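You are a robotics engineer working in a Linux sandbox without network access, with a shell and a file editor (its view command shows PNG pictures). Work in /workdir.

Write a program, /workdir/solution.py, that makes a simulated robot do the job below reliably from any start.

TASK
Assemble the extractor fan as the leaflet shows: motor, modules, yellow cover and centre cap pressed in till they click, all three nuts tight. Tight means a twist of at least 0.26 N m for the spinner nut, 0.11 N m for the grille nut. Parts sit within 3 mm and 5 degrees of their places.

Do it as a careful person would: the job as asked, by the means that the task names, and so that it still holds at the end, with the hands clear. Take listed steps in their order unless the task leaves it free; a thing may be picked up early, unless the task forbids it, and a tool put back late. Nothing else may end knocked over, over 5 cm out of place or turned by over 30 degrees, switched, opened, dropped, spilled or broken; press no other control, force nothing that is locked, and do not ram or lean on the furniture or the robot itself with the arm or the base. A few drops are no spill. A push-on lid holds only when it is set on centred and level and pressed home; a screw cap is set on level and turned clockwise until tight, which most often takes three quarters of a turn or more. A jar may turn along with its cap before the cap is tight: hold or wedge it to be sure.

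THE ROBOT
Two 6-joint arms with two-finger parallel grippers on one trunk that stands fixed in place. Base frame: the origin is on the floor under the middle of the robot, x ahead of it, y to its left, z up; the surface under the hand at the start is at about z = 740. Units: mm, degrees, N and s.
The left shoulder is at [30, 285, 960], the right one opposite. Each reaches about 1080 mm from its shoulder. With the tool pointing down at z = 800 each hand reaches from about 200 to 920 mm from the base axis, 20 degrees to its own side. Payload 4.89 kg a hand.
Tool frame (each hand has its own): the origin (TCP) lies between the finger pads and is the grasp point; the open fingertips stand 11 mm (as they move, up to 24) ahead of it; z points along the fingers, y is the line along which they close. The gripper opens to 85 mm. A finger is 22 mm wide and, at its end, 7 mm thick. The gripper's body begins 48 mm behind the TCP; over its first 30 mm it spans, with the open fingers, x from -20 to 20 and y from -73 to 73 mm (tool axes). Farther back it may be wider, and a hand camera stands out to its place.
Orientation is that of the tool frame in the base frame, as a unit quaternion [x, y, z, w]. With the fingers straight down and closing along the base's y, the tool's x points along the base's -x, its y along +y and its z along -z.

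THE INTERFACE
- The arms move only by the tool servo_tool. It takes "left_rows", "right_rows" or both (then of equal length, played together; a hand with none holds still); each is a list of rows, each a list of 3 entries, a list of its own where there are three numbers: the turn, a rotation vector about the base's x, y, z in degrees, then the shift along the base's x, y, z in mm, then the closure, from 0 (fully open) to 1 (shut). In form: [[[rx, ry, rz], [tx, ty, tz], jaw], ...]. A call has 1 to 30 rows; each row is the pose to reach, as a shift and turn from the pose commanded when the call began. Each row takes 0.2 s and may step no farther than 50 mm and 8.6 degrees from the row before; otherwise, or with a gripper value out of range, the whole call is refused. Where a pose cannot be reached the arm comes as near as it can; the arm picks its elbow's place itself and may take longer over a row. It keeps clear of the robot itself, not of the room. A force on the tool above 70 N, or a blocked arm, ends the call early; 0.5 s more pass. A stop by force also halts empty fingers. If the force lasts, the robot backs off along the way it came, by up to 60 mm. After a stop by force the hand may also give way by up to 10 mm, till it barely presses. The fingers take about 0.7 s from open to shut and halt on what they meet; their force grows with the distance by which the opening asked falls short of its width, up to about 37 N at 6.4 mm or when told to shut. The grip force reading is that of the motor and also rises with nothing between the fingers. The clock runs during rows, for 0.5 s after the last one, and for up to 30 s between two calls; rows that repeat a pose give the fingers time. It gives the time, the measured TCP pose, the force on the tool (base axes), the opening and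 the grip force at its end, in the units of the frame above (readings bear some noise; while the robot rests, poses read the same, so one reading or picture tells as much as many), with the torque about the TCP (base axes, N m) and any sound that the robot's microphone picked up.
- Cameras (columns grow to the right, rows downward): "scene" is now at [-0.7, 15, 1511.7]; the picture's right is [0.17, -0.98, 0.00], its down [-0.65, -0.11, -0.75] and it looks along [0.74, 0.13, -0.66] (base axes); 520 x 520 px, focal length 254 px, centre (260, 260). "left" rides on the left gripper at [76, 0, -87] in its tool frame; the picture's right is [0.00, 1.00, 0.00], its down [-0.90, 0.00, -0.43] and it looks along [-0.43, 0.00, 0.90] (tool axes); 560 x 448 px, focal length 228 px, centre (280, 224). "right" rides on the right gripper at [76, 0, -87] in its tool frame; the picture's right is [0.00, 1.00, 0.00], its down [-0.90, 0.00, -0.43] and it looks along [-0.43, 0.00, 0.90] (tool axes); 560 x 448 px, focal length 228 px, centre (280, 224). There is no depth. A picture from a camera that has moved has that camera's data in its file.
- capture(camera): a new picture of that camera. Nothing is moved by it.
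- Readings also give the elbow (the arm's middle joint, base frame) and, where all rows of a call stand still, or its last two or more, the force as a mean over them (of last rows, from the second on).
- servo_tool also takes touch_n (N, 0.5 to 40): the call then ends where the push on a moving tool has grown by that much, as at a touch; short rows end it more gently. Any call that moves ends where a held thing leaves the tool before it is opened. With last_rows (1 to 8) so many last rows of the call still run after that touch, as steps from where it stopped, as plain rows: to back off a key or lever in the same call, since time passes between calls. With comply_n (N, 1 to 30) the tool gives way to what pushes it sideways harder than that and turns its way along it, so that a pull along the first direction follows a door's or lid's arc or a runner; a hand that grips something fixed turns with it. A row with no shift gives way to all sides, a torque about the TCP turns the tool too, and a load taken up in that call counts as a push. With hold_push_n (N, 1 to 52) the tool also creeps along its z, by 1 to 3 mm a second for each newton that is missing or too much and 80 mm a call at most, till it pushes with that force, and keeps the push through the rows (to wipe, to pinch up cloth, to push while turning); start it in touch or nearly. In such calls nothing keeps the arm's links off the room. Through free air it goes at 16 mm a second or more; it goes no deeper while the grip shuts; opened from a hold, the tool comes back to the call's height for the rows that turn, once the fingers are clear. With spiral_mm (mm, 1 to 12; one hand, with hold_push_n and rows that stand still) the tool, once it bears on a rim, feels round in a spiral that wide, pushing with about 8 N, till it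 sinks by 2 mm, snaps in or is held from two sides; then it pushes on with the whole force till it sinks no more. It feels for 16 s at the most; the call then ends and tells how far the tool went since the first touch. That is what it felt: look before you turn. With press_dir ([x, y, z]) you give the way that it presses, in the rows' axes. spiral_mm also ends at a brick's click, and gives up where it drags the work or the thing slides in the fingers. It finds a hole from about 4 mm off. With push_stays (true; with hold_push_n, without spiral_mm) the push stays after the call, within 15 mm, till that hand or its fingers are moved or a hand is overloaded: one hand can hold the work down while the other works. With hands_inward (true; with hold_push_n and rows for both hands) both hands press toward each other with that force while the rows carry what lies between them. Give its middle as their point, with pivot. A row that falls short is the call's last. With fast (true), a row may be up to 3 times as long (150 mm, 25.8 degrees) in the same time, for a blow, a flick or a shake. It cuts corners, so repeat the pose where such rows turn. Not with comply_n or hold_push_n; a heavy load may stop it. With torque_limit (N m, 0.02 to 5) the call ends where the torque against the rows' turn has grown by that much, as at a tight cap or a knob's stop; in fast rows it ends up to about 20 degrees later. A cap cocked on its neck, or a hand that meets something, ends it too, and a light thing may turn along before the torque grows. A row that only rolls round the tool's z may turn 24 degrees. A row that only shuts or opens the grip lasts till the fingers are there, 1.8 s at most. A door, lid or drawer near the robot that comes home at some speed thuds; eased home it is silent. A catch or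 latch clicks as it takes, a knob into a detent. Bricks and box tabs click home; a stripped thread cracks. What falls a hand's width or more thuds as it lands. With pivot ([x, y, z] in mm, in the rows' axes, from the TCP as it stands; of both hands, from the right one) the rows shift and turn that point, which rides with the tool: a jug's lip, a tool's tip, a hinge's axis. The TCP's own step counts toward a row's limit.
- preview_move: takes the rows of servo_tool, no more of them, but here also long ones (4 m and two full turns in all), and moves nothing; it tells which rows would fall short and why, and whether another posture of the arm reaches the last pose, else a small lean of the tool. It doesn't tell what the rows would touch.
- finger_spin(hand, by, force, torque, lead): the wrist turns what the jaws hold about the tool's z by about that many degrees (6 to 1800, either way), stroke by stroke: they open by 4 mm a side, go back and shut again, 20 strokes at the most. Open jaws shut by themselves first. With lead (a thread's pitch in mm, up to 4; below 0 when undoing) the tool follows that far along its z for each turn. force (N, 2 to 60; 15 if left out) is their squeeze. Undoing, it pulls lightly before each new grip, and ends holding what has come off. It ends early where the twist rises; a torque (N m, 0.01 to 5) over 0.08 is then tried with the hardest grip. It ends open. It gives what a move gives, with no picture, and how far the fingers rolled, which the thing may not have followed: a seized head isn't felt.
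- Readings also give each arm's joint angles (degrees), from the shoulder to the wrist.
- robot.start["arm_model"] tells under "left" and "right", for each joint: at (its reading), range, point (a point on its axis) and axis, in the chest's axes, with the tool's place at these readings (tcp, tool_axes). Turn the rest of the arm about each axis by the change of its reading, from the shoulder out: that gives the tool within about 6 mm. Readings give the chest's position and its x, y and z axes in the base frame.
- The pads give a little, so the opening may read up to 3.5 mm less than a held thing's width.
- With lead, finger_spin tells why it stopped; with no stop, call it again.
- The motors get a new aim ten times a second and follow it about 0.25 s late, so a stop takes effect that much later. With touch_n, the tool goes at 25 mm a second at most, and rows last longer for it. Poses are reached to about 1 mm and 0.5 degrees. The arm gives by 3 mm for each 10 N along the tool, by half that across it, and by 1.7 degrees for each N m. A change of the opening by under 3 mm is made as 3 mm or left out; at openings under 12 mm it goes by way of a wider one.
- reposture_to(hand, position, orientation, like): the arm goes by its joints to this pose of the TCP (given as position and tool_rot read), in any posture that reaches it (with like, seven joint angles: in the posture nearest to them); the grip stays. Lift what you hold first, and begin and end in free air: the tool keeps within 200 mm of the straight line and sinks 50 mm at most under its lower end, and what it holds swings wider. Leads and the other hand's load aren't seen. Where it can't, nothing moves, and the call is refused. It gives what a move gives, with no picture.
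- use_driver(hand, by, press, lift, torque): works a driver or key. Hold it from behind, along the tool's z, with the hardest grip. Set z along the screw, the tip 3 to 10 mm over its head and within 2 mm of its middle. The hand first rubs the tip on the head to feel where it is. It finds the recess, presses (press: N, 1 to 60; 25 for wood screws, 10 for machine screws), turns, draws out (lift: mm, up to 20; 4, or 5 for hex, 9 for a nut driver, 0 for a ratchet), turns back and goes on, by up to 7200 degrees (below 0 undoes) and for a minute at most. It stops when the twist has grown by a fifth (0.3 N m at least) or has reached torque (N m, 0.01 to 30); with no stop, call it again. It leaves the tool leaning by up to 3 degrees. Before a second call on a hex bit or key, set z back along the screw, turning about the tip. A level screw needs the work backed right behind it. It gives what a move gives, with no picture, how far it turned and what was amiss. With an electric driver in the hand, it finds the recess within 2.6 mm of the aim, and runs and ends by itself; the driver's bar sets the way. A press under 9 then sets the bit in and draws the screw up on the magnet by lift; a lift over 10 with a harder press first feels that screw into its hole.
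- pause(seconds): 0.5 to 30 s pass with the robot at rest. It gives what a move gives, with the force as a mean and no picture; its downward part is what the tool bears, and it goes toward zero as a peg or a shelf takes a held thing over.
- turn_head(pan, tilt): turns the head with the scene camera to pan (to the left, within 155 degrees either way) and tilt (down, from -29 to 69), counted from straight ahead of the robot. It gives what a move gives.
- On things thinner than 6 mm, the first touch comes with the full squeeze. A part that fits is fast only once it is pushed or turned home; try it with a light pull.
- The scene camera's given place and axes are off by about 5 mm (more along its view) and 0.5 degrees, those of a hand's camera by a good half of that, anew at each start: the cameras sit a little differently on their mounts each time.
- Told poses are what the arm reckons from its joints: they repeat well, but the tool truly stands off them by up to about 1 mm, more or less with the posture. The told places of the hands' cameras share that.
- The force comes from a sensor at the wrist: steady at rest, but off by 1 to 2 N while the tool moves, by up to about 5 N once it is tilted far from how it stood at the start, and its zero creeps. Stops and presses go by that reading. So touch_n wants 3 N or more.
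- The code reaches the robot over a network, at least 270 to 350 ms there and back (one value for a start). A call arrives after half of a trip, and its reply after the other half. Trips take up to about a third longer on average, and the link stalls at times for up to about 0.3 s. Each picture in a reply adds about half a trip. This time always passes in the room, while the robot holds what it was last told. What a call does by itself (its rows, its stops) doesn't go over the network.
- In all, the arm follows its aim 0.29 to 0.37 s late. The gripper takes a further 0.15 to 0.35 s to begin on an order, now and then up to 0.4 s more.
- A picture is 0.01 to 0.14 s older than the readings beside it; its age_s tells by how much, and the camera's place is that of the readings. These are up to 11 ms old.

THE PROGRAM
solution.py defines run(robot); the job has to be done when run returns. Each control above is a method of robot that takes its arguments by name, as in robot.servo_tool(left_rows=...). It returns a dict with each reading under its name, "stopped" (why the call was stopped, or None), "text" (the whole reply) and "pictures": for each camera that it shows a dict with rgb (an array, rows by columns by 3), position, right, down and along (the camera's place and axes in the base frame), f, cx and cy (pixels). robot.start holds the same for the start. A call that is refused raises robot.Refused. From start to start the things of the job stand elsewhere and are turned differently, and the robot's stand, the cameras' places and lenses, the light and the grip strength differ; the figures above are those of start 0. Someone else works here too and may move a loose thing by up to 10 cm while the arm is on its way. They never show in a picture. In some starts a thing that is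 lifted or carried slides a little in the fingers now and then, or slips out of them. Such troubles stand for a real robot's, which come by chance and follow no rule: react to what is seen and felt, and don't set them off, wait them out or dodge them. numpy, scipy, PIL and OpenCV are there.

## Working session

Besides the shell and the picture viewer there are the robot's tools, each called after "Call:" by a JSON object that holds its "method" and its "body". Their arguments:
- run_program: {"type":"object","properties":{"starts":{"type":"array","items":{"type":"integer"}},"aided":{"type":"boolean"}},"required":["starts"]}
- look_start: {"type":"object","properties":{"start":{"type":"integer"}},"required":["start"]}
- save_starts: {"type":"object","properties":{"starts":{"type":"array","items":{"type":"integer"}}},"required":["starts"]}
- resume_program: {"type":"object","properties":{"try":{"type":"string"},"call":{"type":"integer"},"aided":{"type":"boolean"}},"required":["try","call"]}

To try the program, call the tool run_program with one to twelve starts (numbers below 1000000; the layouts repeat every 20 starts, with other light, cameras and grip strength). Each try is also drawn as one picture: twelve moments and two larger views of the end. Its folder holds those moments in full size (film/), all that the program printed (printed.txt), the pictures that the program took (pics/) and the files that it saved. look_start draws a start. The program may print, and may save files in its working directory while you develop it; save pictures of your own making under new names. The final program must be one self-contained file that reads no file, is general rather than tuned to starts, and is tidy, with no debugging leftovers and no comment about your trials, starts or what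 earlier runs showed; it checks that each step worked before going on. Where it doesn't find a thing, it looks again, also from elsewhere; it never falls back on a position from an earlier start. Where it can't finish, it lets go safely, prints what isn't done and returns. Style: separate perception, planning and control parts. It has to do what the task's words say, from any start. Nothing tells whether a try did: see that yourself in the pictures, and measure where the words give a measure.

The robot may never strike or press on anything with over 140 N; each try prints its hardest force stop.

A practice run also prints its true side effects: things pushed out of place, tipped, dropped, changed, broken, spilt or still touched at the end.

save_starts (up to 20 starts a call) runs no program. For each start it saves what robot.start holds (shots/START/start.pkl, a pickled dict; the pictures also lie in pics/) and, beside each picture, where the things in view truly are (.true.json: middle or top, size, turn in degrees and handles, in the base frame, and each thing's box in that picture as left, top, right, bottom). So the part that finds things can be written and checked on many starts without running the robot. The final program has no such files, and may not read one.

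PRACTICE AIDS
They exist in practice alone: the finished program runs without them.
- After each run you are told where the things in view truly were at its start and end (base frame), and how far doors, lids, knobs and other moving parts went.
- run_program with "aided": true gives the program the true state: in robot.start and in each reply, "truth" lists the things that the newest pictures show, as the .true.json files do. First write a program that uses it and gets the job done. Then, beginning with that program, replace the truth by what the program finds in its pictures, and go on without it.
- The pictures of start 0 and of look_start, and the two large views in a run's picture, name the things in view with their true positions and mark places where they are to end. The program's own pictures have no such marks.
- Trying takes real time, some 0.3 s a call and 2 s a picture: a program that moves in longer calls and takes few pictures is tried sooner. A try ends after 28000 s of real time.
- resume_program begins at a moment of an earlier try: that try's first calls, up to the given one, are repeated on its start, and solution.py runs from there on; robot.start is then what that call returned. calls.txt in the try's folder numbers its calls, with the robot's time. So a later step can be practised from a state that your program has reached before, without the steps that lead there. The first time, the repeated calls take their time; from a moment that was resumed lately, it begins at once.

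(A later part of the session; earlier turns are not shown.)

```bash
cd /workdir; cat src/a_kit.py; cat src/b_see.py
```

```text
"""Assembles the extractor fan in the order of its leaflet.

The file has four parts: the kit (sizes and steps), perception, control and planning.
Lengths are in mm and angles in degrees. The fingers always point straight down, so a pose is
(x, y, z, yaw); the z of a part is that of its underside.
"""
import copy
import math
from dataclasses import dataclass, replace

import cv2
import numpy as np
from scipy.spatial.transform import Rotation

# ======================================================================================
# The kit
# ======================================================================================

TABLE = 740.0
TRAY = TABLE + 4.0
STUD_TOP = TABLE + 124.0
PITCH = 0.8


@dataclass(frozen=True)
class Part:
    name: str
    size: tuple       # length, breadth and height
    width: float      # between the fingers
    grip: float       # fingertips above its underside
    ways: int = 0     # ways round in which it fits; 0 if it is round
    sides: int = 0    # ways in which the fingers can take it; 0 if any

    @property
    def upright(self):
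        return self


MOTOR = Part("motor", (40, 40, 76), 6.0, 36.0)
IMPELLER = Part("impeller", (86, 86, 32), 32.5, 18.0)
SPINNER = Part("spinner nut", (22, 22, 13), 21.6, 2.2)
SENSOR = Part("humidity sensor", (22, 22, 24), 22.0, 9.0, ways=4, sides=4)
TIMER = Part("timer", (36, 22, 24), 22.0, 9.0, ways=2, sides=2)
CAPACITOR = Part("capacitor", (22, 22, 32), 22.0, 13.0)
COVER = Part("terminal cover", (55, 21, 17), 21.0, 6.0, ways=2, sides=2)
SCREEN = Part("insect screen", (100, 100, 19.5), 44.0, 7.0)
GRILLE = Part("grille", (188, 188, 68), 42.0, 49.8, ways=2)
NUT = Part("grille nut", (23, 23, 13), 23.3, 2.2)
CAP = Part("centre cap", (42, 42, 12.3), 42.0, 2.0)


@dataclass(frozen=True)
class Fallen(Part):
    """A part that has fallen over, placed so that tipping it towards its x sets it up."""
    part: Part = None
    angles: tuple = ()    # how it is turned from upright: about z, then about y

    @property
    def upright(self):
        return self.part


def fallen(part, angles, ways):
    turn = Rotation.from_euler("zy", angles, degrees=True)
    size = tuple(np.abs(turn.apply(part.size)).round(1))
    return Fallen(part.name, size, size[1], max(size[2] / 2 - 6.0, 2.2), ways, max(ways, 2 * bool(ways)),
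                  part, angles)


ON_SIDE, ON_HEAD, ON_LONG_SIDE, ON_BACK = (0, -90), (0, 180), (90, -90), (90, 180)
FALLEN = (fallen(MOTOR, ON_SIDE, 1), fallen(SENSOR, ON_SIDE, 4), fallen(TIMER, ON_SIDE, 4),
          *(fallen(part, ON_SIDE, 2) for part in (SPINNER, CAPACITOR, NUT, CAP)),
          *(fallen(part, ON_HEAD, 0) for part in (SPINNER, CAPACITOR, NUT, CAP)),
          *(fallen(part, way, 2) for part in (TIMER, COVER) for way in (ON_LONG_SIDE, ON_BACK)))


def lies_of(part):
    return [lie for lie in FALLEN if lie.upright is part]


@dataclass(frozen=True)
class Step:
    part: Part
    place: tuple          # x and y in the housing's frame
    seat: float           # underside above the table when it is home
    entry: float          # underside above the table where it can first meet the housing
    proud: float = 0.0    # how far above its seat it rests before it is pressed or screwed
    press: float = 0.0    # N
    clicks: bool = False
    twist: float = 0.0    # N m that count as tight


STEPS = (
    Step(MOTOR, (0.0, 0.0), 26.0, 80.0, proud=1.5, press=42.0, clicks=True),
    Step(IMPELLER, (0.0, 0.0), 60.0, 102.0),
    Step(SPINNER, (0.0, 0.0), 92.0, 102.0, proud=5.0, twist=0.26),
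    Step(SENSOR, (62.0, -64.0), 66.0, 73.0, proud=1.0, press=28.0, clicks=True),
    Step(TIMER, (-58.0, -66.0), 66.0, 73.0, proud=1.0, press=28.0, clicks=True),
    Step(CAPACITOR, (62.0, 64.0), 66.0, 76.0, press=25.0),
    Step(COVER, (-45.0, 70.0), 66.0, 79.0, proud=1.2, press=36.0, clicks=True),
    Step(SCREEN, (0.0, 0.0), 86.0, 105.0),
    Step(GRILLE, (0.0, 0.0), 62.0, 124.0),
    Step(NUT, (73.0, 0.0), 111.0, 124.0, proud=5.0, twist=0.11),
    Step(NUT, (-73.0, 0.0), 111.0, 124.0, proud=5.0, twist=0.11),
    Step(CAP, (0.0, 0.0), 124.0, 130.0, proud=1.7, press=28.0, clicks=True),
)


def wrap(angle, period=360.0):
    return (angle + period / 2) % period - period / 2


def turned(vector, yaw):
    """The x and y of a vector, turned about the vertical."""
    c, s = math.cos(math.radians(yaw)), math.sin(math.radians(yaw))
    return np.array([c * vector[0] - s * vector[1], s * vector[0] + c * vector[1]])


def apart(a, b):
    return math.hypot(a[0] - b[0], a[1] - b[1])


def tip_lead(opening):
    """How far the fingertips stand ahead of the TCP: they swing on an arc as they close."""
    return math.sqrt(57.3 ** 2 - (opening / 2 - 5.2) ** 2) - 32.5


# ======================================================================================
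# Perception
# ======================================================================================


@dataclass(frozen=True)
class Shape:
    """An upright box or cylinder of a model. Without height it is a mere outline."""
    half: tuple           # the radius, or half the length and half the breadth
    z: tuple              # bottom and top, or the height of an outline
    at: tuple = (0.0, 0.0)
    traced: bool = True   # whether its edges are looked for; it hides others in any case

    def outline(self, spacing):
        """Points all round it in the plane, with the way that the edge runs at each."""
        if len(self.half) == 1:
            count = int(np.clip(2 * math.pi * self.half[0] / spacing, 4, 90))
            angles = np.arange(count) * 2 * math.pi / count
            out = np.c_[np.cos(angles), np.sin(angles)]
            return self.at + out * self.half[0], out[:, ::-1] * (-1, 1)
        points, runs = [], []
        for axis in (0, 1):
            count = int(np.clip(2 * self.half[axis] / spacing - 1, 2, 30))
            along = (np.arange(count) + 1.0) / (count + 1) * 2 - 1
            for side in (-1.0, 1.0):
                points.append(np.roll(np.c_[along, np.full(count, side)], axis, 1) * self.half)
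                runs.append(np.tile(np.eye(2)[axis], (count, 1)))
        return self.at + np.vstack(points), np.vstack(runs)

    def edges(self, eye, spacing):
        """Points on its rims and on its upright edges as seen from the eye."""
        flat, runs = self.outline(spacing)
        points = [np.c_[flat, np.full(len(flat), z)] for z in self.z]
        runs = [np.c_[runs, np.zeros(len(flat))]] * len(self.z)
        away = eye[:2] - self.at
        if len(self.z) == 1 or np.hypot(*away) <= self.half[0]:
            posts = []
        elif len(self.half) == 1:
            spread = math.degrees(math.acos(self.half[0] / np.hypot(*away)))
            posts = [turned(away, side * spread) * self.half[0] / np.hypot(*away) for side in (-1, 1)]
        else:
            posts = [np.multiply(self.half, (x, y)) for x in (-1, 1) for y in (-1, 1)]
        for post in posts:
            slant = np.hypot(*(away - post)) / np.linalg.norm([*(away - post), eye[2] - self.z[1]])
            count = int(min((self.z[1] - self.z[0]) * slant / spacing, 12))
            heights = np.linspace(*self.z, count + 2)[1:-1]
            points.append(np.c_[np.tile(self.at + post, (count, 1)), heights])
            runs.append(np.tile([0.0, 0.0, 1.0], (count, 1)))
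        return np.vstack(points), np.vstack(runs)

    def hides(self, points, eye):
        if len(self.z) == 1:
            return np.zeros(len(points), bool)
        start = points - (*self.at, sum(self.z) / 2)
        ray = eye - points + 1e-9
        half = np.array([self.half[0], self.half[-1], (self.z[1] - self.z[0]) / 2]) - 0.2
        near, far = np.sort([(-half - start) / ray, (half - start) / ray], axis=0)
        near, far = near.max(1), far.min(1)
        if len(self.half) == 1:
            length = (ray[:, :2] ** 2).sum(1)
            middle = -(start[:, :2] * ray[:, :2]).sum(1) / length
            room = middle ** 2 - ((start[:, :2] ** 2).sum(1) - half[0] ** 2) / length
            chord = np.sqrt(np.maximum(room, 0.0))
            near, far = np.maximum(near, middle - chord), np.minimum(far, middle + chord)
        return (near < far) & (far > 0.0)

    def corners(self):
        flat = self.outline(0.4 * self.half[0])[0] if len(self.half) == 1 else \
            self.at + np.multiply(self.half, [(-1, -1), (-1, 1), (1, 1), (1, -1)])
        return np.vstack([np.c_[flat, np.full(len(flat), z)] for z in self.z])


def disc(radius, *z, **more):
    return Shape((radius,), z, **more)


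def block(length, breadth, *z, **more):
    return Shape((length / 2, breadth / 2), z, **more)


def placed(points, pose):
    """Points of a model, in the base frame when the model stands at the pose."""
    return np.c_[turned(points.T, pose[3]).T, points[:, 2]] + pose[:3]


class Model:
    """The shapes by which a thing is known. The first of them is its main body."""

    def __init__(self, *shapes, turn=np.eye(3), shift=(0.0, 0.0, 0.0)):
        self.shapes, self.turn, self.shift = shapes, turn, shift
        self.radius = np.hypot(*np.vstack(self.hulls())[:, :2].T).max()
        self.top = self.hulls()[0][:, 2].max()

    def fallen(self, lie):
        """The model of the part as it lies, with its main body over the origin."""
        turn = Rotation.from_euler("zy", lie.angles, degrees=True).as_matrix()
        middle = np.array([np.mean(self.shapes[0].z), 0.0, lie.upright.size[2] / 2])
        return Model(*self.shapes, turn=turn, shift=(0.0, 0.0, lie.size[2] / 2) - turn[:, 2] * middle)

    def laid(self, points):
        return points @ self.turn.T + self.shift

    def edges(self, eye, spacing):
        eye = (eye - self.shift) @ self.turn
        points, runs = map(np.vstack, zip(*(shape.edges(eye, spacing)
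                                            for shape in self.shapes if shape.traced)))
        seen = ~np.any([shape.hides(points, eye) for shape in self.shapes], axis=0)
        return self.laid(points[seen]), runs[seen] @ self.turn.T

    def hulls(self):
        return [self.laid(shape.corners()) for shape in self.shapes]

    def plan(self, spacing):
        """The level edges that show from above, grouped by their height."""
        points, runs = self.edges(np.array([0.0, 0.0, 300.0]), spacing)
        level = np.abs(runs[:, 2]) < 0.5
        points, runs = points[level], runs[level]
        storeys = np.round((points[:, 2].max() - points[:, 2]) / 5.0)
        return [(points[storeys == k], runs[storeys == k]) for k in np.unique(storeys)
                if np.mean(storeys == k) > 0.04]


MODELS = {
    MOTOR: Model(disc(20.1, 0.6, 32.1), disc(20.3, 12.9), disc(20.3, 23.5), disc(2.8, 34.0, 71.6)),
    IMPELLER: Model(disc(17.0, 32.4), disc(3.1, 32.4), disc(16.5, 0.0, 31.0, traced=False)),
    SPINNER: Model(disc(11.0, 0.5, 10.6)),
    SENSOR: Model(block(21.8, 21.8, 0.5, 24.0)),
    TIMER: Model(block(35.6, 21.7, 0.0, 23.6), disc(5.8, 25.4)),
    CAPACITOR: Model(disc(10.9, 1.0, 31.3), disc(8.6, 32.4)),
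    COVER: Model(block(54.8, 20.9, 0.3, 17.1)),
    SCREEN: Model(disc(50.4, 0.5, 6.6), disc(22.85, 19.6), disc(19.35, 19.6)),
    GRILLE: Model(block(187.7, 187.7, 0.0, 49.0), disc(57.3, 49.0), disc(17.2, 68.0),
                  disc(3.0, 49.0, at=(73.0, 0.0)), disc(3.0, 49.0, at=(-73.0, 0.0))),
    NUT: Model(disc(12.0, 3.7, 13.4), disc(2.9, 13.4)),
    CAP: Model(disc(20.8, 0.3, 10.3)),
}
MODELS.update({lie: MODELS[lie.upright].fallen(lie) for lie in FALLEN})

# What only a part's top shows, and what only its underside shows. Both are put where the top is.
TOP_MARKS = {
    SENSOR: [disc(1.2, 24.0, at=(x, y)) for x in (-5.0, 0.0, 5.0) for y in (-5.0, 0.0, 5.0)],
    TIMER: [disc(5.8, 25.4)],
    CAPACITOR: [disc(8.6, 32.4)],
}
UNDERSIDE_MARKS = {
    SPINNER: [disc(2.9, 13.0)],
    COVER: [block(48.0, 14.0, 17.1)],
    NUT: [disc(7.0, 13.4)],
    CAP: [disc(17.5, 12.3)],
}

HOUSING = (
    block(180.4, 180.4, 71.2), block(174.4, 174.4, 71.2), block(220.0, 200.0, 62.0),
    disc(54.6, 91.3), disc(51.0, 91.3), disc(46.8, 86.2),
    block(27.3, 27.3, 64.0, 73.3, at=(62.0, -64.0)),
    block(41.3, 27.3, 64.0, 73.3, at=(-58.0, -66.0)),
    block(46.3, 12.5, 64.0, 78.4, at=(-45.0, 70.0)),
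    disc(14.2, 64.0, 77.0, at=(62.0, 64.0)), disc(11.3, 77.0, at=(62.0, 64.0)),
    disc(6.7, 64.0, 108.6, at=(73.0, 0.0)), disc(6.7, 64.0, 108.6, at=(-73.0, 0.0)),
)


def gripper_hulls(opening):
    """What the gripper takes up, in the tool's frame."""
    inner, tip = opening / 2, tip_lead(opening)
    hulls = [[(x, y, -46.0) for x in (-40, 20) for y in (-75, 75)]]
    for side in (-1, 1):
        hulls.append([(x, side * (inner + y), tip - z) for x in (-11, 11)
                      for y, z in ((0, 0), (7, 0), (0, 38), (14, 38))])
        hulls.append([(x, side * y, z) for x in (-40, 13) for y in (inner, 150)
                      for z in (tip - 36, -55)])
    return [np.array(hull, float) for hull in hulls]


class View:
    """A picture from a hand, with the camera's place and the pixels that nothing covers."""

    def __init__(self, side, picture, hand, rotation, opening, mount):
        self.side, self.hand, self.rotation = side, hand.copy(), rotation
        self.rgb = cv2.GaussianBlur(picture["rgb"].astype(np.float32), (0, 0), 0.6)
        self.focal, self.centre = picture["f"], np.array([picture["cx"], picture["cy"]]) - 0.5
        self.set_mount(mount)
        self.clear = np.pad(np.ones(np.subtract(self.rgb.shape[:2], 8), np.uint8), 4)
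        self.clear = self.without(hand[:3] + rotation.apply(hull) for hull in gripper_hulls(opening)).clear

    def set_mount(self, mount):
        offset, turn = mount
        self.eye = self.hand[:3] + self.rotation.apply(offset)
        self.axes = (self.rotation * turn).as_matrix()

    def project(self, points):
        local = (points - self.eye) @ self.axes
        return local[:, :2] / np.maximum(local[:, 2:], 5.0) * self.focal + self.centre

    def grain(self, point):
        """How many mm a pixel covers there."""
        return max((point[:3] - self.eye) @ self.axes[:, 2], 60.0) / self.focal

    def silhouette(self, hulls, margin=0):
        mask = np.zeros_like(self.clear)
        for hull in hulls:
            corners = cv2.convexHull(np.round(16 * self.project(hull)).astype(np.int32))
            cv2.fillConvexPoly(mask, corners, 1, shift=4)
        kernel = np.ones((2 * abs(margin) + 1,) * 2, np.uint8)
        return cv2.dilate(mask, kernel) if margin >= 0 else cv2.erode(mask, kernel)

    def without(self, hulls, margin=2):
        """The same view with these bodies left out of account."""
        view = copy.copy(self)
        view.clear = self.clear & (1 - self.silhouette(hulls, margin))
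        return view

    def shows(self, pixels):
        columns, rows = np.clip(np.round(pixels), 0, np.subtract(self.clear.shape[::-1], 1)).astype(int).T
        return self.clear[rows, columns] > 0

    def sample(self, pixels, image=None):
        image = self.rgb if image is None else image
< truncated lines 346-373 >
...return (dy * dy - dx * dx).sum(2) * weight, (-2 * dx * dy).sum(2) * weight


@dataclass
class Match:
    """The edge points of a model that a view shows, and where the picture has them."""
    points: np.ndarray
    targets: np.ndarray
    normals: np.ndarray
    strengths: np.ndarray
    merits: np.ndarray    # from 0 to 1: how distinct each edge is, and how near its place
    shown: float          # the share of the edges that is in sight

    @property
    def score(self):
        return self.merits.mean()

    @property
    def weakest(self):
        """The score in the direction that the picture bears out least."""
        expected = self.normals.T @ self.normals + 1e-6 * np.eye(2)
        found = self.normals.T * self.merits @ self.normals
        return np.linalg.eigvals(np.linalg.solve(expected, found)).real.min()

    def errors(self, view, pose):
        off = view.project(placed(self.points, pose)) - self.targets
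        return (off * self.normals).sum(1) * self.strengths


def match(view, model, pose, radius=1.5):
    eye = np.array([*turned(view.eye[:2] - pose[:2], -pose[3]), view.eye[2] - pose[2]])
    points, runs = model.edges(eye, 2.5 * view.grain(pose))
    pixels = view.project(placed(points, pose))
    runs = view.project(placed(points + 0.1 * runs, pose)) - pixels
    normals = runs[:, ::-1] * (-1, 1) / (np.linalg.norm(runs, axis=1, keepdims=True) + 1e-9)
    shown = view.shows(pixels)
    if shown.sum() < 6:
        return None
    points, pixels, normals = points[shown], pixels[shown], normals[shown]
    offsets, strengths = view.nearest_edges(pixels, normals, radius)
    merits = strengths * np.exp(-0.5 * (offsets / 0.7) ** 2)
    return Match(points, pixels + normals * offsets[:, None], normals, strengths, merits, shown.mean())


def shifted(pose, change, yaw):
    return pose + np.array([*turned(change, yaw), *change[2:]])


def settle(errors, start, pull):
    """The values that make the errors least, outliers aside, with some pull towards zero."""
    at, step, ways = errors(start), np.zeros(len(start)), np.eye(len(start))
    slopes = np.transpose([(errors(start + 1e-3 * way) - at) / 1e-3 for way in ways])
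    for width in (1.0, 0.7, 0.5, 0.35, 0.35, 0.35):
        weighted = slopes.T / (1.0 + ((at + slopes @ step) / width) ** 2)
        step = -np.linalg.solve(weighted @ slopes + pull * ways, weighted @ at + pull * start)
    return start + step


def fit(view, model, pose, slack=(20.0, 20.0, 0.0, 20.0), radii=(3.0, 2.0, 1.5)):
    """Moves the model onto the picture's edges. Returns its pose and how well it matches.

    The slack says how far it is expected to be off: along and across the hand, up, and in yaw.
    """
    change = np.zeros(4)

    def pose_for(change):
        return shifted(pose, change * slack, view.hand[3])

    for radius in radii:
        found = match(view, model, pose_for(change), radius)
        if found is None:
            return pose, None
        change = settle(lambda values: found.errors(view, pose_for(values)), change, 0.09)
    return pose_for(change), match(view, model, pose_for(change))


def scan(view, model, pose, reach, yaws, keep=1, coarse=1):
    """The poses within reach of this one at which the model's plan lies best on the edges."""
    step = view.grain(pose + (0, 0, model.top, 0))
    inner, rim = (math.ceil(size / step / coarse) for size in (reach, model.radius + 1.0))
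    votes = np.zeros((len(yaws), 2 * inner + 1, 2 * inner + 1), np.float32)
    for points, runs in model.plan(2.5 * step * coarse):
        field = view.edge_field(pose, pose[2] + points[:, 2].mean(), (inner + rim) * coarse, step)
        cosine, sine = (cv2.blur(part, (coarse, coarse))[::coarse, ::coarse] for part in field)
        cosine, sine = cosine.astype(np.float32), sine.astype(np.float32)
        for vote, yaw in zip(votes, yaws):
            corners = np.round(turned(points.T, yaw).T / step / coarse).astype(int) + rim
            angles = 2 * (np.arctan2(runs[:, 1], runs[:, 0]) + math.radians(yaw))
            for (x, y), angle in zip(corners, angles):
                window = np.s_[y:y + 2 * inner + 1, x:x + 2 * inner + 1]
                vote += math.cos(angle) * cosine[window] + math.sin(angle) * sine[window]
    best, poses = votes.max(0), []
    for _ in range(keep):
        y, x = np.unravel_index(best.argmax(), best.shape)
        poses.append(np.array([*(pose[:2] + (np.array([x, y]) - inner) * step * coarse), pose[2],
                               yaws[votes[:, y, x].argmax()]]))
        cv2.circle(best, (int(x), int(y)), math.ceil(10.0 / step / coarse), -1e9, -1)
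    return poses


def calibrate(views, model, pose, mount):
    """Finds the camera's mount and the model's pose together, from views all round it.

    Such views don't tell the camera's roll about the hand's axis, so that stays as it is.
    """
    def own_match(view):
        starts = [scan(view, model, pose + (0, 0, up, 0), 10.0, pose[3] + np.arange(-3.0, 3.1))[0]
                  for up in np.arange(-7.5, 7.6, 2.5)]
        found = [fit(view, model, start, (20.0, 20.0, 3.0, 20.0))[1] for start in starts]
        return max(filter(None, found), key=lambda one: one.score, default=None)

    def adopt(change):
        tilt = Rotation.from_rotvec([*change[3:5], 0.0], degrees=True)
        changed = mount[0] + change[:3], tilt * mount[1]
        for view in views:
            view.set_mount(changed)
        return changed, pose + np.insert(change[5:], 2, 0.0)

    def errors(change):
        moved = adopt(change)[1]
        return np.concatenate([one.errors(view, moved) for view, one in zip(views, matches)])

    change, matches = np.zeros(8), [own_match(view) for view in views]
    for radius in (2.0, 1.5, 1.5, 1.5):
        if not all(matches):
            break
        change = settle(errors, settle(errors, change, 1e-3), 1e-3)
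        moved = adopt(change)[1]
        matches = [match(view, model, moved, radius) for view in views]
    return *adopt(change), min(one.score if one else 0.0 for one in matches)


def fan_model(fitted):
    """The housing with the parts that are in it."""
    shapes = [] if GRILLE in [step.part for step in fitted] else list(HOUSING)
    for step in fitted:
        shapes += [replace(shape, at=tuple(np.add(shape.at, step.place)),
                           z=tuple(z + step.seat for z in shape.z),
                           traced=shape.traced and step.part is GRILLE)
                   for shape in MODELS[step.part].shapes]
    return Model(*sorted(shapes, key=lambda shape: not shape.traced))


def bulk(part, pose):
    """The corners of the room that a part takes up."""
    length, breadth, height = part.upright.size
    shape = block(length, breadth, 0.0, height) if part.upright.ways else disc(length / 2, 0.0, height)
    return placed(MODELS[part].laid(shape.corners()), pose)


# Colours, as ranges of log(red / green) and of log(blue / green). Glare pales them all.
VIVID = {SPINNER: ((0.45, 3.0), (-0.5, 0.5)), SENSOR: ((-3.0, -0.28), (0.3, 3.0)),
         TIMER: ((-3.0, -0.28), (-3.0, -0.22)), COVER: ((-0.1, 0.45), (-3.0, -0.4))}
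FLOORS = {TRAY: ((-0.4, -0.02), (-0.3, 0.3)), TABLE: ((0.02, 0.3), (-0.4, -0.11))}
LEAST_SCORE = 0.42


def share(view, mask, colour):
    """The share of the pixels under the mask that have this colour."""
    pixels = np.log(view.rgb[(mask & view.clear) > 0] + 12.0)
    tints = pixels[:, [0, 2]] - pixels[:, [1]]
    low, high = np.transpose(colour)
    return np.all((low < tints) & (tints < high), axis=1).sum() / max(len(tints), 20)


def floor_shares(view, body):
    """How much of a tray and of the table shows all round the body."""
    ring = view.silhouette([body], 9) - view.silhouette([body], 3)
    return {z: share(view, ring, colour) for z, colour in FLOORS.items()}


def colour_merit(view, part, pose):
    """From -1, where the spot has another part's colour, to 1, where it has this part's."""
    mask = view.silhouette([placed(hull, pose) for hull in MODELS[part].hulls()], -1)
    shares = {other: share(view, mask, colour) for other, colour in VIVID.items()}
    own = shares.pop(part.upright, 0.0)
    return float(np.clip(4.0 * (own - max(shares.values())), -1.0, 1.0))


@dataclass(eq=False)
class Sighting:
    part: Part
    pose: np.ndarray
    score: float


def examine(view, part, pose):
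    """The part as it stands near this pose on a tray or on the table, or None."""
    model, floors = MODELS[part], floor_shares(view, bulk(part, pose))
    rough = match(view, model, pose, 3.0)
    if sum(floors.values()) < 0.5 or rough is None or rough.strengths.mean() < 0.35:
        return None
    sight = pose[:3] + (0.0, 0.0, model.top) - view.eye
    nudge = 3.0 * view.grain(pose) * np.array([*sight[:2], 0.0, 0.0]) / (np.hypot(*sight[:2]) + 1e-6)
    fits = [fit(view, model, pose + (*(sight * (z - pose[2]) / sight[2]), 0.0) + k * nudge)
            for z in floors if floors[z] > 0.25 or part is GRILLE for k in (-1, 0, 1)]
    fits = [(pose, found) for pose, found in fits if found and found.shown > 0.55]
    if not fits:
        return None
    pose, found = max(fits, key=lambda one: one[1].score + 0.1 * floors[one[0][2]])
    colour = colour_merit(view, part, pose)
    score = found.score + (0.15 * (colour - 1.0) if part.upright in VIVID else 0.0)
    if colour < -0.4 or score < LEAST_SCORE or found.weakest < 0.2:
        return None
    return Sighting(part, pose, score)


def sightings_of(view, part, middle, reach, keep):
    """Where within reach of the middle the part seems to stand, the likeliest place first."""
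    model, large = MODELS[part], MODELS[part].radius > 40.0
    yaws = np.arange(-180.0, 360.0 / part.ways - 180.0, 3.0 if large else 7.5) if part.ways else [0.0]
    poses = scan(view, model, np.array([*middle[:2], TRAY, 0.0]), reach, yaws, keep, 1 + large)
    sightings = filter(None, (examine(view, part, pose) for pose in poses))
    return sorted(sightings, key=lambda sighting: -sighting.score)


def outdone(sighting, others):
    """Whether one of the others tells better what stands at that spot."""
    radius = MODELS[sighting.part].radius
    return any(other.score > sighting.score + (0.0 if other.part is sighting.part else 0.14)
               and MODELS[other.part].radius > 0.8 * radius
               and apart(other.pose, sighting.pose) < max(other.part.size[:2]) / 2 + 5.0
               for other in others)


def beside_fan(view, housing):
    """The view without the housing and all that may be fitted to it."""
    bodies = block(224.0, 204.0, 0.0, 75.0), block(190.0, 190.0, 60.0, 134.0)
    return view.without(placed(body.corners(), housing) for body in bodies)


class Eyes:
    """Finds the housing and the parts in the pictures of the hands' cameras."""

    def __init__(self):
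        self.mounts = {}

    def view(self, side, picture, hand, rotation, opening):
        if side not in self.mounts:
            axes = np.transpose([picture["right"], picture["down"], picture["along"]])
            self.mounts[side] = (rotation.inv().apply(picture["position"] - hand[:3]),
                                 rotation.inv() * Rotation.from_matrix(axes))
        return View(side, picture, hand, rotation, opening, self.mounts[side])

    def calibrate(self, views, housing, fitted):
        """Learns how the camera sits. Returns the housing's pose, or None if the views disagree."""
        side = views[0].side
        mount, pose, score = calibrate(views, fan_model(fitted), housing, self.mounts[side])
        if score < 0.48:
            return None
        self.mounts[side] = mount
        return pose

    def housing(self, view, fitted, guess=None, sure=True):
        """The housing's pose, or None. Unless the camera is known for sure, its height may be off."""
        model = fan_model(fitted)
        slack = (20.0, 20.0, 0.0 if sure else 4.0, 20.0)
        if guess is None:
            middle = np.array([*view.hand[:2], TABLE, 0.0])
            searches = [(middle, 250.0, np.arange(-180.0, 180.0, 3.0), 3)]
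        else:
            searches = [(guess, 8.0, guess[3] + np.arange(-6.0, 6.1, 2.0), 1),
                        (guess, 120.0, guess[3] + np.arange(-39.0, 40.0, 3.0), 3)]
        for middle, reach, yaws, coarse in searches:
            pose = scan(view, model, middle, reach, yaws, coarse=coarse)[0]
            starts = [scan(view, model, pose + (0.0, 0.0, 0.0, turn), 8.0,
                           pose[3] + turn + np.arange(-3.0, 3.1))[0]
                      for turn in ((0.0, 90.0, 180.0, 270.0) if guess is None else (0.0,))]
            pose, found = max((fit(view, model, start, slack) for start in starts),
                              key=lambda result: result[1].score if result[1] else 0.0)
            if found and found.score > 0.45 and found.shown > 0.3:
                return np.array([*pose[:2], TABLE, pose[3]])
        return None

    def survey(self, view, parts, housing):
        """All that may be one of the parts. The table behind the housing is the leaflet's place."""
        view = beside_fan(view, housing)
        middle = view.hand[:2] + turned((-20.0, 0.0), view.hand[3])
        found = [sighting for part in parts for sighting in sightings_of(view, part, middle, 230.0, 5)
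                 if sighting.pose[2] == TRAY or sighting.pose[0] < housing[0] + 200.0]
        return [sighting for sighting in found if not outdone(sighting, found)]

    def part(self, view, part, near, rivals, housing):
        """The part as a close look shows it, where no other part fits the picture better."""
        view = beside_fan(view, housing)
        found = sightings_of(view, part, near, 120.0, 4)
        for sighting in sorted(found, key=lambda one: apart(one.pose, near) / 1000.0 - one.score):
            if not outdone(sighting, [other for rival in rivals if rival is not part
                                      for other in sightings_of(view, rival, sighting.pose, 8.0, 1)]):
                return sighting
        return None

    def hold(self, view, part, hold, axis=2):
        """The hold as the picture shows it, where the part may be off along one axis, or None."""
        model, hand, way = MODELS[part], view.hand, np.eye(4)[axis]
        slack = 5.0 * way + (0.0, 0.0, 0.0, 3.0 * bool(part.ways))
        fits = [fit(view, model, shifted(hand, hold + off * way, hand[3]), slack, (2.0, 1.5))
                for off in np.arange(-12.0, 12.1, 1.5)]
        pose, found = max(fits, key=lambda result: result[1].score if result[1] else 0.0)
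        if found is None or found.score < 0.3:
            return None
        return np.array([*turned(pose - hand, -hand[3]), *(pose - hand)[2:]])

    def bare(self, view, spot, radius):
        """Whether the view shows nothing but the table there."""
        mask = view.silhouette([placed(disc(radius, 0.0).corners(), np.array([*spot, TABLE, 0.0]))])
        return (mask & view.clear).sum() > 0.7 * mask.sum() and share(view, mask, FLOORS[TABLE]) > 0.9
```

```bash
cd /workdir; sed -n 215,250p src/b_see.py; cat src/c_control.py
```

```text
        return self.clear[rows, columns] > 0

    def sample(self, pixels, image=None):
        image = self.rgb if image is None else image
        return cv2.remap(image, pixels.astype(np.float32), None, cv2.INTER_LINEAR)

    def nearest_edges(self, pixels, normals, radius):
        """For each pixel the offset along its normal to the best edge near by, and its strength."""
        steps = np.arange(-radius - 1.0, radius + 1.1, 0.5)
        line = pixels[:, None] + normals[:, None] * steps[:, None]
        run = normals[:, None, ::-1] * (-1, 1)
        left, middle, right = (self.sample(line + k * run) for k in (-1, 0, 1))
        profile = (left + middle + right) / 3
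        across = np.linalg.norm(profile[:, 2:] - profile[:, :-2], axis=2)
        along = np.linalg.norm(right - left, axis=2)[:, 2:-2] / 2
        before, peak, after = across[:, :-2], across[:, 1:-1], across[:, 2:]
        contrast = np.maximum(peak - along, 0.0) / (profile[:, 2:-2].mean(2) + 25.0)
        strength = contrast ** 2 / (contrast ** 2 + 0.05 ** 2) * ((peak >= before) & (peak > after))
        offsets = steps[2:-2] + 0.25 * (before - after) / np.minimum(before - 2 * peak + after, -1e-6)
        merit = strength * np.sqrt(contrast) * np.exp(-0.5 * (steps[2:-2] / (0.7 * radius)) ** 2)
        best = np.arange(len(pixels)), merit.argmax(1)
        return np.clip(offsets[best], -radius, radius), strength[best]

    def edge_field(self, middle, z, count, step):
        """A map of the level plane at z: how distinctly, and at what doubled angle, edges run."""
        grid = np.arange(-count, count + 1) * step
        x, y = np.meshgrid(middle[0] + grid, middle[1] + grid)
        pixels = self.project(np.c_[x.ravel(), y.ravel(), np.full(x.size, z)]).reshape(*x.shape, 2)
        flat = np.log(self.sample(pixels) + 25.0)
        dx, dy = (cv2.Sobel(flat, -1, *order, scale=1 / 8) for order in ((1, 0), (0, 1)))
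        weight = self.sample(pixels, self.clear) / ((dx * dx + dy * dy).sum(2) + 0.06 ** 2)
        return (dy * dy - dx * dx).sum(2) * weight, (-2 * dx * dy).sum(2) * weight


@dataclass
class Match:
# ======================================================================================
# Control
# ======================================================================================

FULL_OPENING = 85.0
WRIST_RANGE = 163.0     # roll to either side of the wrist's middle
GIVE = 0.45             # mm by which the commanded pose lies past the tool for each newton


class Setback(Exception):
    """A step went wrong in a way that another attempt may put right."""


def pointing_down(yaw, pitch):
    return Rotation.from_euler("yz", [180.0 + pitch, yaw], degrees=True)


def closure(opening):
    return float(np.clip(1.0 - opening / FULL_OPENING, 0.0, 1.0))


class Arm:
    """One arm with its fingers down. It keeps track of the commanded pose, the aim."""

    def __init__(self, robot, side):
        self.robot, self.side = robot, side
        self.sign = 1.0 if side == "left" else -1.0
        self.axis = np.array([60.0, 420.0 * self.sign])
        self.clicked = False
        self.held = None
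        self.pitch = 0.0
        self._read(robot.start)
        self._resync()
        self.opening = self.gap
        self.free_force = self.force.copy()

    # ---- what the arm can do

    def middle_yaw(self, xy):
        """The yaw at which the wrist is in the middle of its range when the hand is at xy."""
        dx, dy = xy[0] - self.axis[0], xy[1] - self.axis[1]
        offset = math.asin(138.0 / max(math.hypot(dx, dy), 139.0))
        return math.degrees(math.atan2(dy, dx) + self.sign * offset)

    def wrist_yaw(self, xy, yaw):
        """The yaw as the wrist counts it at xy, or None if the wrist can't turn that far."""
        middle = self.middle_yaw(xy)
        roll = wrap(yaw - middle)
        return middle + roll if abs(roll) <= WRIST_RANGE else None

    def reach(self, z):
        return math.sqrt(928.0 ** 2 - (z - 702.0) ** 2) - 5.0

    def reaches(self, xy, z):
        return 280.0 <= apart(xy, self.axis) <= self.reach(z)

    def within_reach(self, xy, z):
        """The point nearest to xy that the hand reaches at that height."""
        out = np.asarray(xy[:2], float) - self.axis
        length = np.hypot(*out)
        return self.axis + out / length * np.clip(length, 280.0, self.reach(z))

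    # ---- readings

    def _read(self, reply):
        self.rotation = Rotation.from_quat(reply[self.side + "_tool_rot"])
        position = reply[self.side + "_position"]
        across = self.rotation.apply([0.0, 1.0, 0.0])
        middle = self.middle_yaw(position)
        yaw = middle + wrap(math.degrees(math.atan2(-across[0], across[1])) - middle)
        self.pose = np.array([*position, yaw], float)
        self.gap = reply[self.side + "_finger_gap"]
        self.force = np.array(reply[self.side + "_ft_force"], float)
        self.twist = reply[self.side + "_ft_torque"][2]
        heard = [line for line in reply.get("text", "").splitlines() if line.startswith("heard")]
        self.clicked |= any("snap" in line or "click" in line for line in heard)

    def _resync(self):
        self.aim = self.pose.copy()
        self.lean = pointing_down(self.pose[3], self.pitch) * self.rotation.inv()

    @property
    def load(self):
        """The upward force on the tool, less what it read when it last hung free."""
        return self.force[2] - self.free_force[2]

    @property
    def tips(self):
        return self.pose[2] - tip_lead(self.gap)

    def grips(self, width):
        return abs(self.gap - width) < 3.0

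    # ---- rows

    def _line(self, start, end, step=45.0, turn=8.4):
        count = max(np.linalg.norm((end - start)[:3]) / step, abs(end[3] - start[3]) / turn)
        count = max(1, math.ceil(count))
        return [start + (end - start) * k / count for k in range(1, count + 1)]

    def _play(self, poses, openings=None, **options):
        """Plays poses, one a row. Returns why it was stopped, or None."""
        openings = openings or [self.opening] * len(poses)
        for first in range(0, len(poses), 30):
            batch, jaws = poses[first:first + 30], openings[first:first + 30]
            righting = all(abs(pose[3] - self.aim[3]) < 5.0 for pose in batch)
            rows = []
            for pose, opening in zip(batch, jaws):
                turn = np.array([0.0, 0.0, pose[3] - self.aim[3]])
                if righting:
                    turn += self.lean.as_rotvec(degrees=True)
                rows.append([turn.tolist(), (pose - self.aim)[:3].tolist(), closure(opening)])
            reply = self.robot.servo_tool(**{self.side + "_rows": rows}, **options)
            self._read(reply)
            self.aim, self.opening = batch[-1].copy(), jaws[-1]
            if righting:
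                self.lean = Rotation.identity()
            stop = reply["stopped"]
            if stop and "row's line" not in stop:
                self._resync()
            elif stop or "hold_push_n" in options:
                self.aim[2] = self.pose[2] - GIVE * max(self.load, 0.0)
                if apart(self.aim, self.pose) > 1.5 or abs(self.aim[3] - self.pose[3]) > 1.5:
                    self.aim[[0, 1, 3]] = self.pose[[0, 1, 3]]
            if stop:
                return stop
        return None

    def _check_held(self):
        if self.held is not None and self.gap < 2.5:
            name, self.held = self.held.name, None
            raise Setback(f"the {name} slipped out of the fingers")

    # ---- moves through free air

    def move(self, *waypoints, opening=None):
        """Goes through the waypoints. A new opening is taken up after the first of them."""
        waypoints = [np.array([*self.within_reach(point, point[2]), *point[2:]]) for point in waypoints]
        for _ in range(3):
            poses, openings, start = [], [], self.aim
            for point in waypoints:
                leg = self._line(start, point)
                changed = opening is not None and (poses or len(waypoints) == 1)
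                openings += [opening if changed else self.opening] * len(leg)
                poses += leg
                start = point
            stop = self._play(poses, openings)
            self._check_held()
            if stop is None:
                break
            if "left the tool" not in stop:
                raise Setback(f"the {self.side} hand met something")
            while len(waypoints) > 1 and apart(waypoints[0], self.aim) < 1.0 \
                    and waypoints[0][2] < self.aim[2]:
                waypoints.pop(0)
        error = self.pose - self.aim
        if np.abs(error).max() > 25.0:
            self._resync()
            raise Setback(f"the {self.side} hand did not get where it was sent")
        self.aim += np.where(np.abs(error) > 1.2, error, 0.2 * error)
        self.free_force = self.force.copy()

    def go(self, pose, clear, opening=None):
        """Rises to the clear height, crosses over and comes down on the pose."""
        x, y, z, yaw = pose
        level = max(clear, z)
        points = [(*self.aim[:2], max(clear, self.aim[2]), self.aim[3]), (x, y, level, yaw)]
        if z < level:
            points.append((x, y, z, yaw))
        self.move(*points, opening=opening)

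    def rise(self, z, opening=None):
        self.move((*self.aim[:2], z, self.aim[3]), opening=opening)

    def tilt(self, pitch):
        """Pitches the hand about the line on which the fingers close. The camera rises with it."""
        axis = np.array([*turned((0.0, 1.0), self.aim[3]), 0.0])
        angles = np.linspace(0.0, pitch - self.pitch, math.ceil(abs(pitch - self.pitch) / 8.0) + 1)
        rows = [[(axis * angle).tolist(), [0.0] * 3, closure(self.opening)] for angle in angles]
        reply = self.robot.servo_tool(**{self.side + "_rows": rows})
        self._read(reply)
        self.pitch = pitch
        if reply["stopped"]:
            along = self.rotation.apply([0.0, 0.0, -1.0])
            self.pitch = math.degrees(math.atan2(turned(along, -self.pose[3])[0], along[2]))
            self._resync()
            self._check_held()
            raise Setback(f"the {self.side} hand could not be tilted")

    # ---- moves in touch

    def lower(self, z, over=None, touch=4.0, step=4.0, gentle=0.0):
        """Comes down to z, first shifting to the pose 'over'. Tells whether it met something.

        Over the last 'gentle' mm it goes at half the speed.
        """
        start = self.aim if over is None else np.array(over, float)
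        end = np.array([*start[:2], z, start[3]])
        near = end + (0.0, 0.0, min(gentle, start[2] - z), 0.0) if gentle else end
        poses = [] if over is None else self._line(self.aim, start, step=5.0, turn=4.0)
        poses += self._line(start, near, step=step) + (self._line(near, end, step=step / 2) if gentle else [])
        stop = self._play(poses, touch_n=touch)
        self._check_held()
        return stop is not None

    def sink(self, z):
        """Goes on down to z for as long as each touch gives way."""
        for _ in range(6):
            before = self.pose[2]
            if not self.lower(z, touch=6.0, step=3.0) or self.pose[2] > before - 2.0:
                return

    def push(self, newtons, rows=4, **options):
        self._play([self.aim.copy()] * rows, hold_push_n=newtons, **options)
        self._check_held()

    def shut(self):
        self._play([self.aim.copy()], [0.0])

    def release(self, opening):
        """Takes the load off what it holds and opens the fingers."""
        self.held = None
        eased = np.array([*self.aim[:2], self.pose[2] - 0.3, self.aim[3]])
        self._play([eased, eased, eased], [self.opening, self.opening, opening])

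    # ---- turning nuts

    def roll(self, by, speed, sink=0.0, **options):
        """Rolls the hand by speed degrees a row. Returns how far it got and if it was stopped."""
        before = self.pose[3]
        stop = self._play(self._line(self.aim, self.aim + [0.0, 0.0, -sink, by], turn=speed),
                          **options)
        self._check_held()
        return abs(self.pose[3] - before), stop is not None

    def regrip(self, pose, opening):
        """Opens, goes to the pose by rolling round what it held, and shuts again."""
        pose = np.array(pose, float)
        start = np.array([*pose[:3], self.aim[3]])
        poses = [self.aim.copy(), start] + self._line(start, pose, turn=24.0) + [pose, pose]
        self._play(poses, [opening] * (len(poses) - 1) + [0.0])

    def picture(self):
        return self.robot.capture(camera=self.side)["pictures"][self.side]
```

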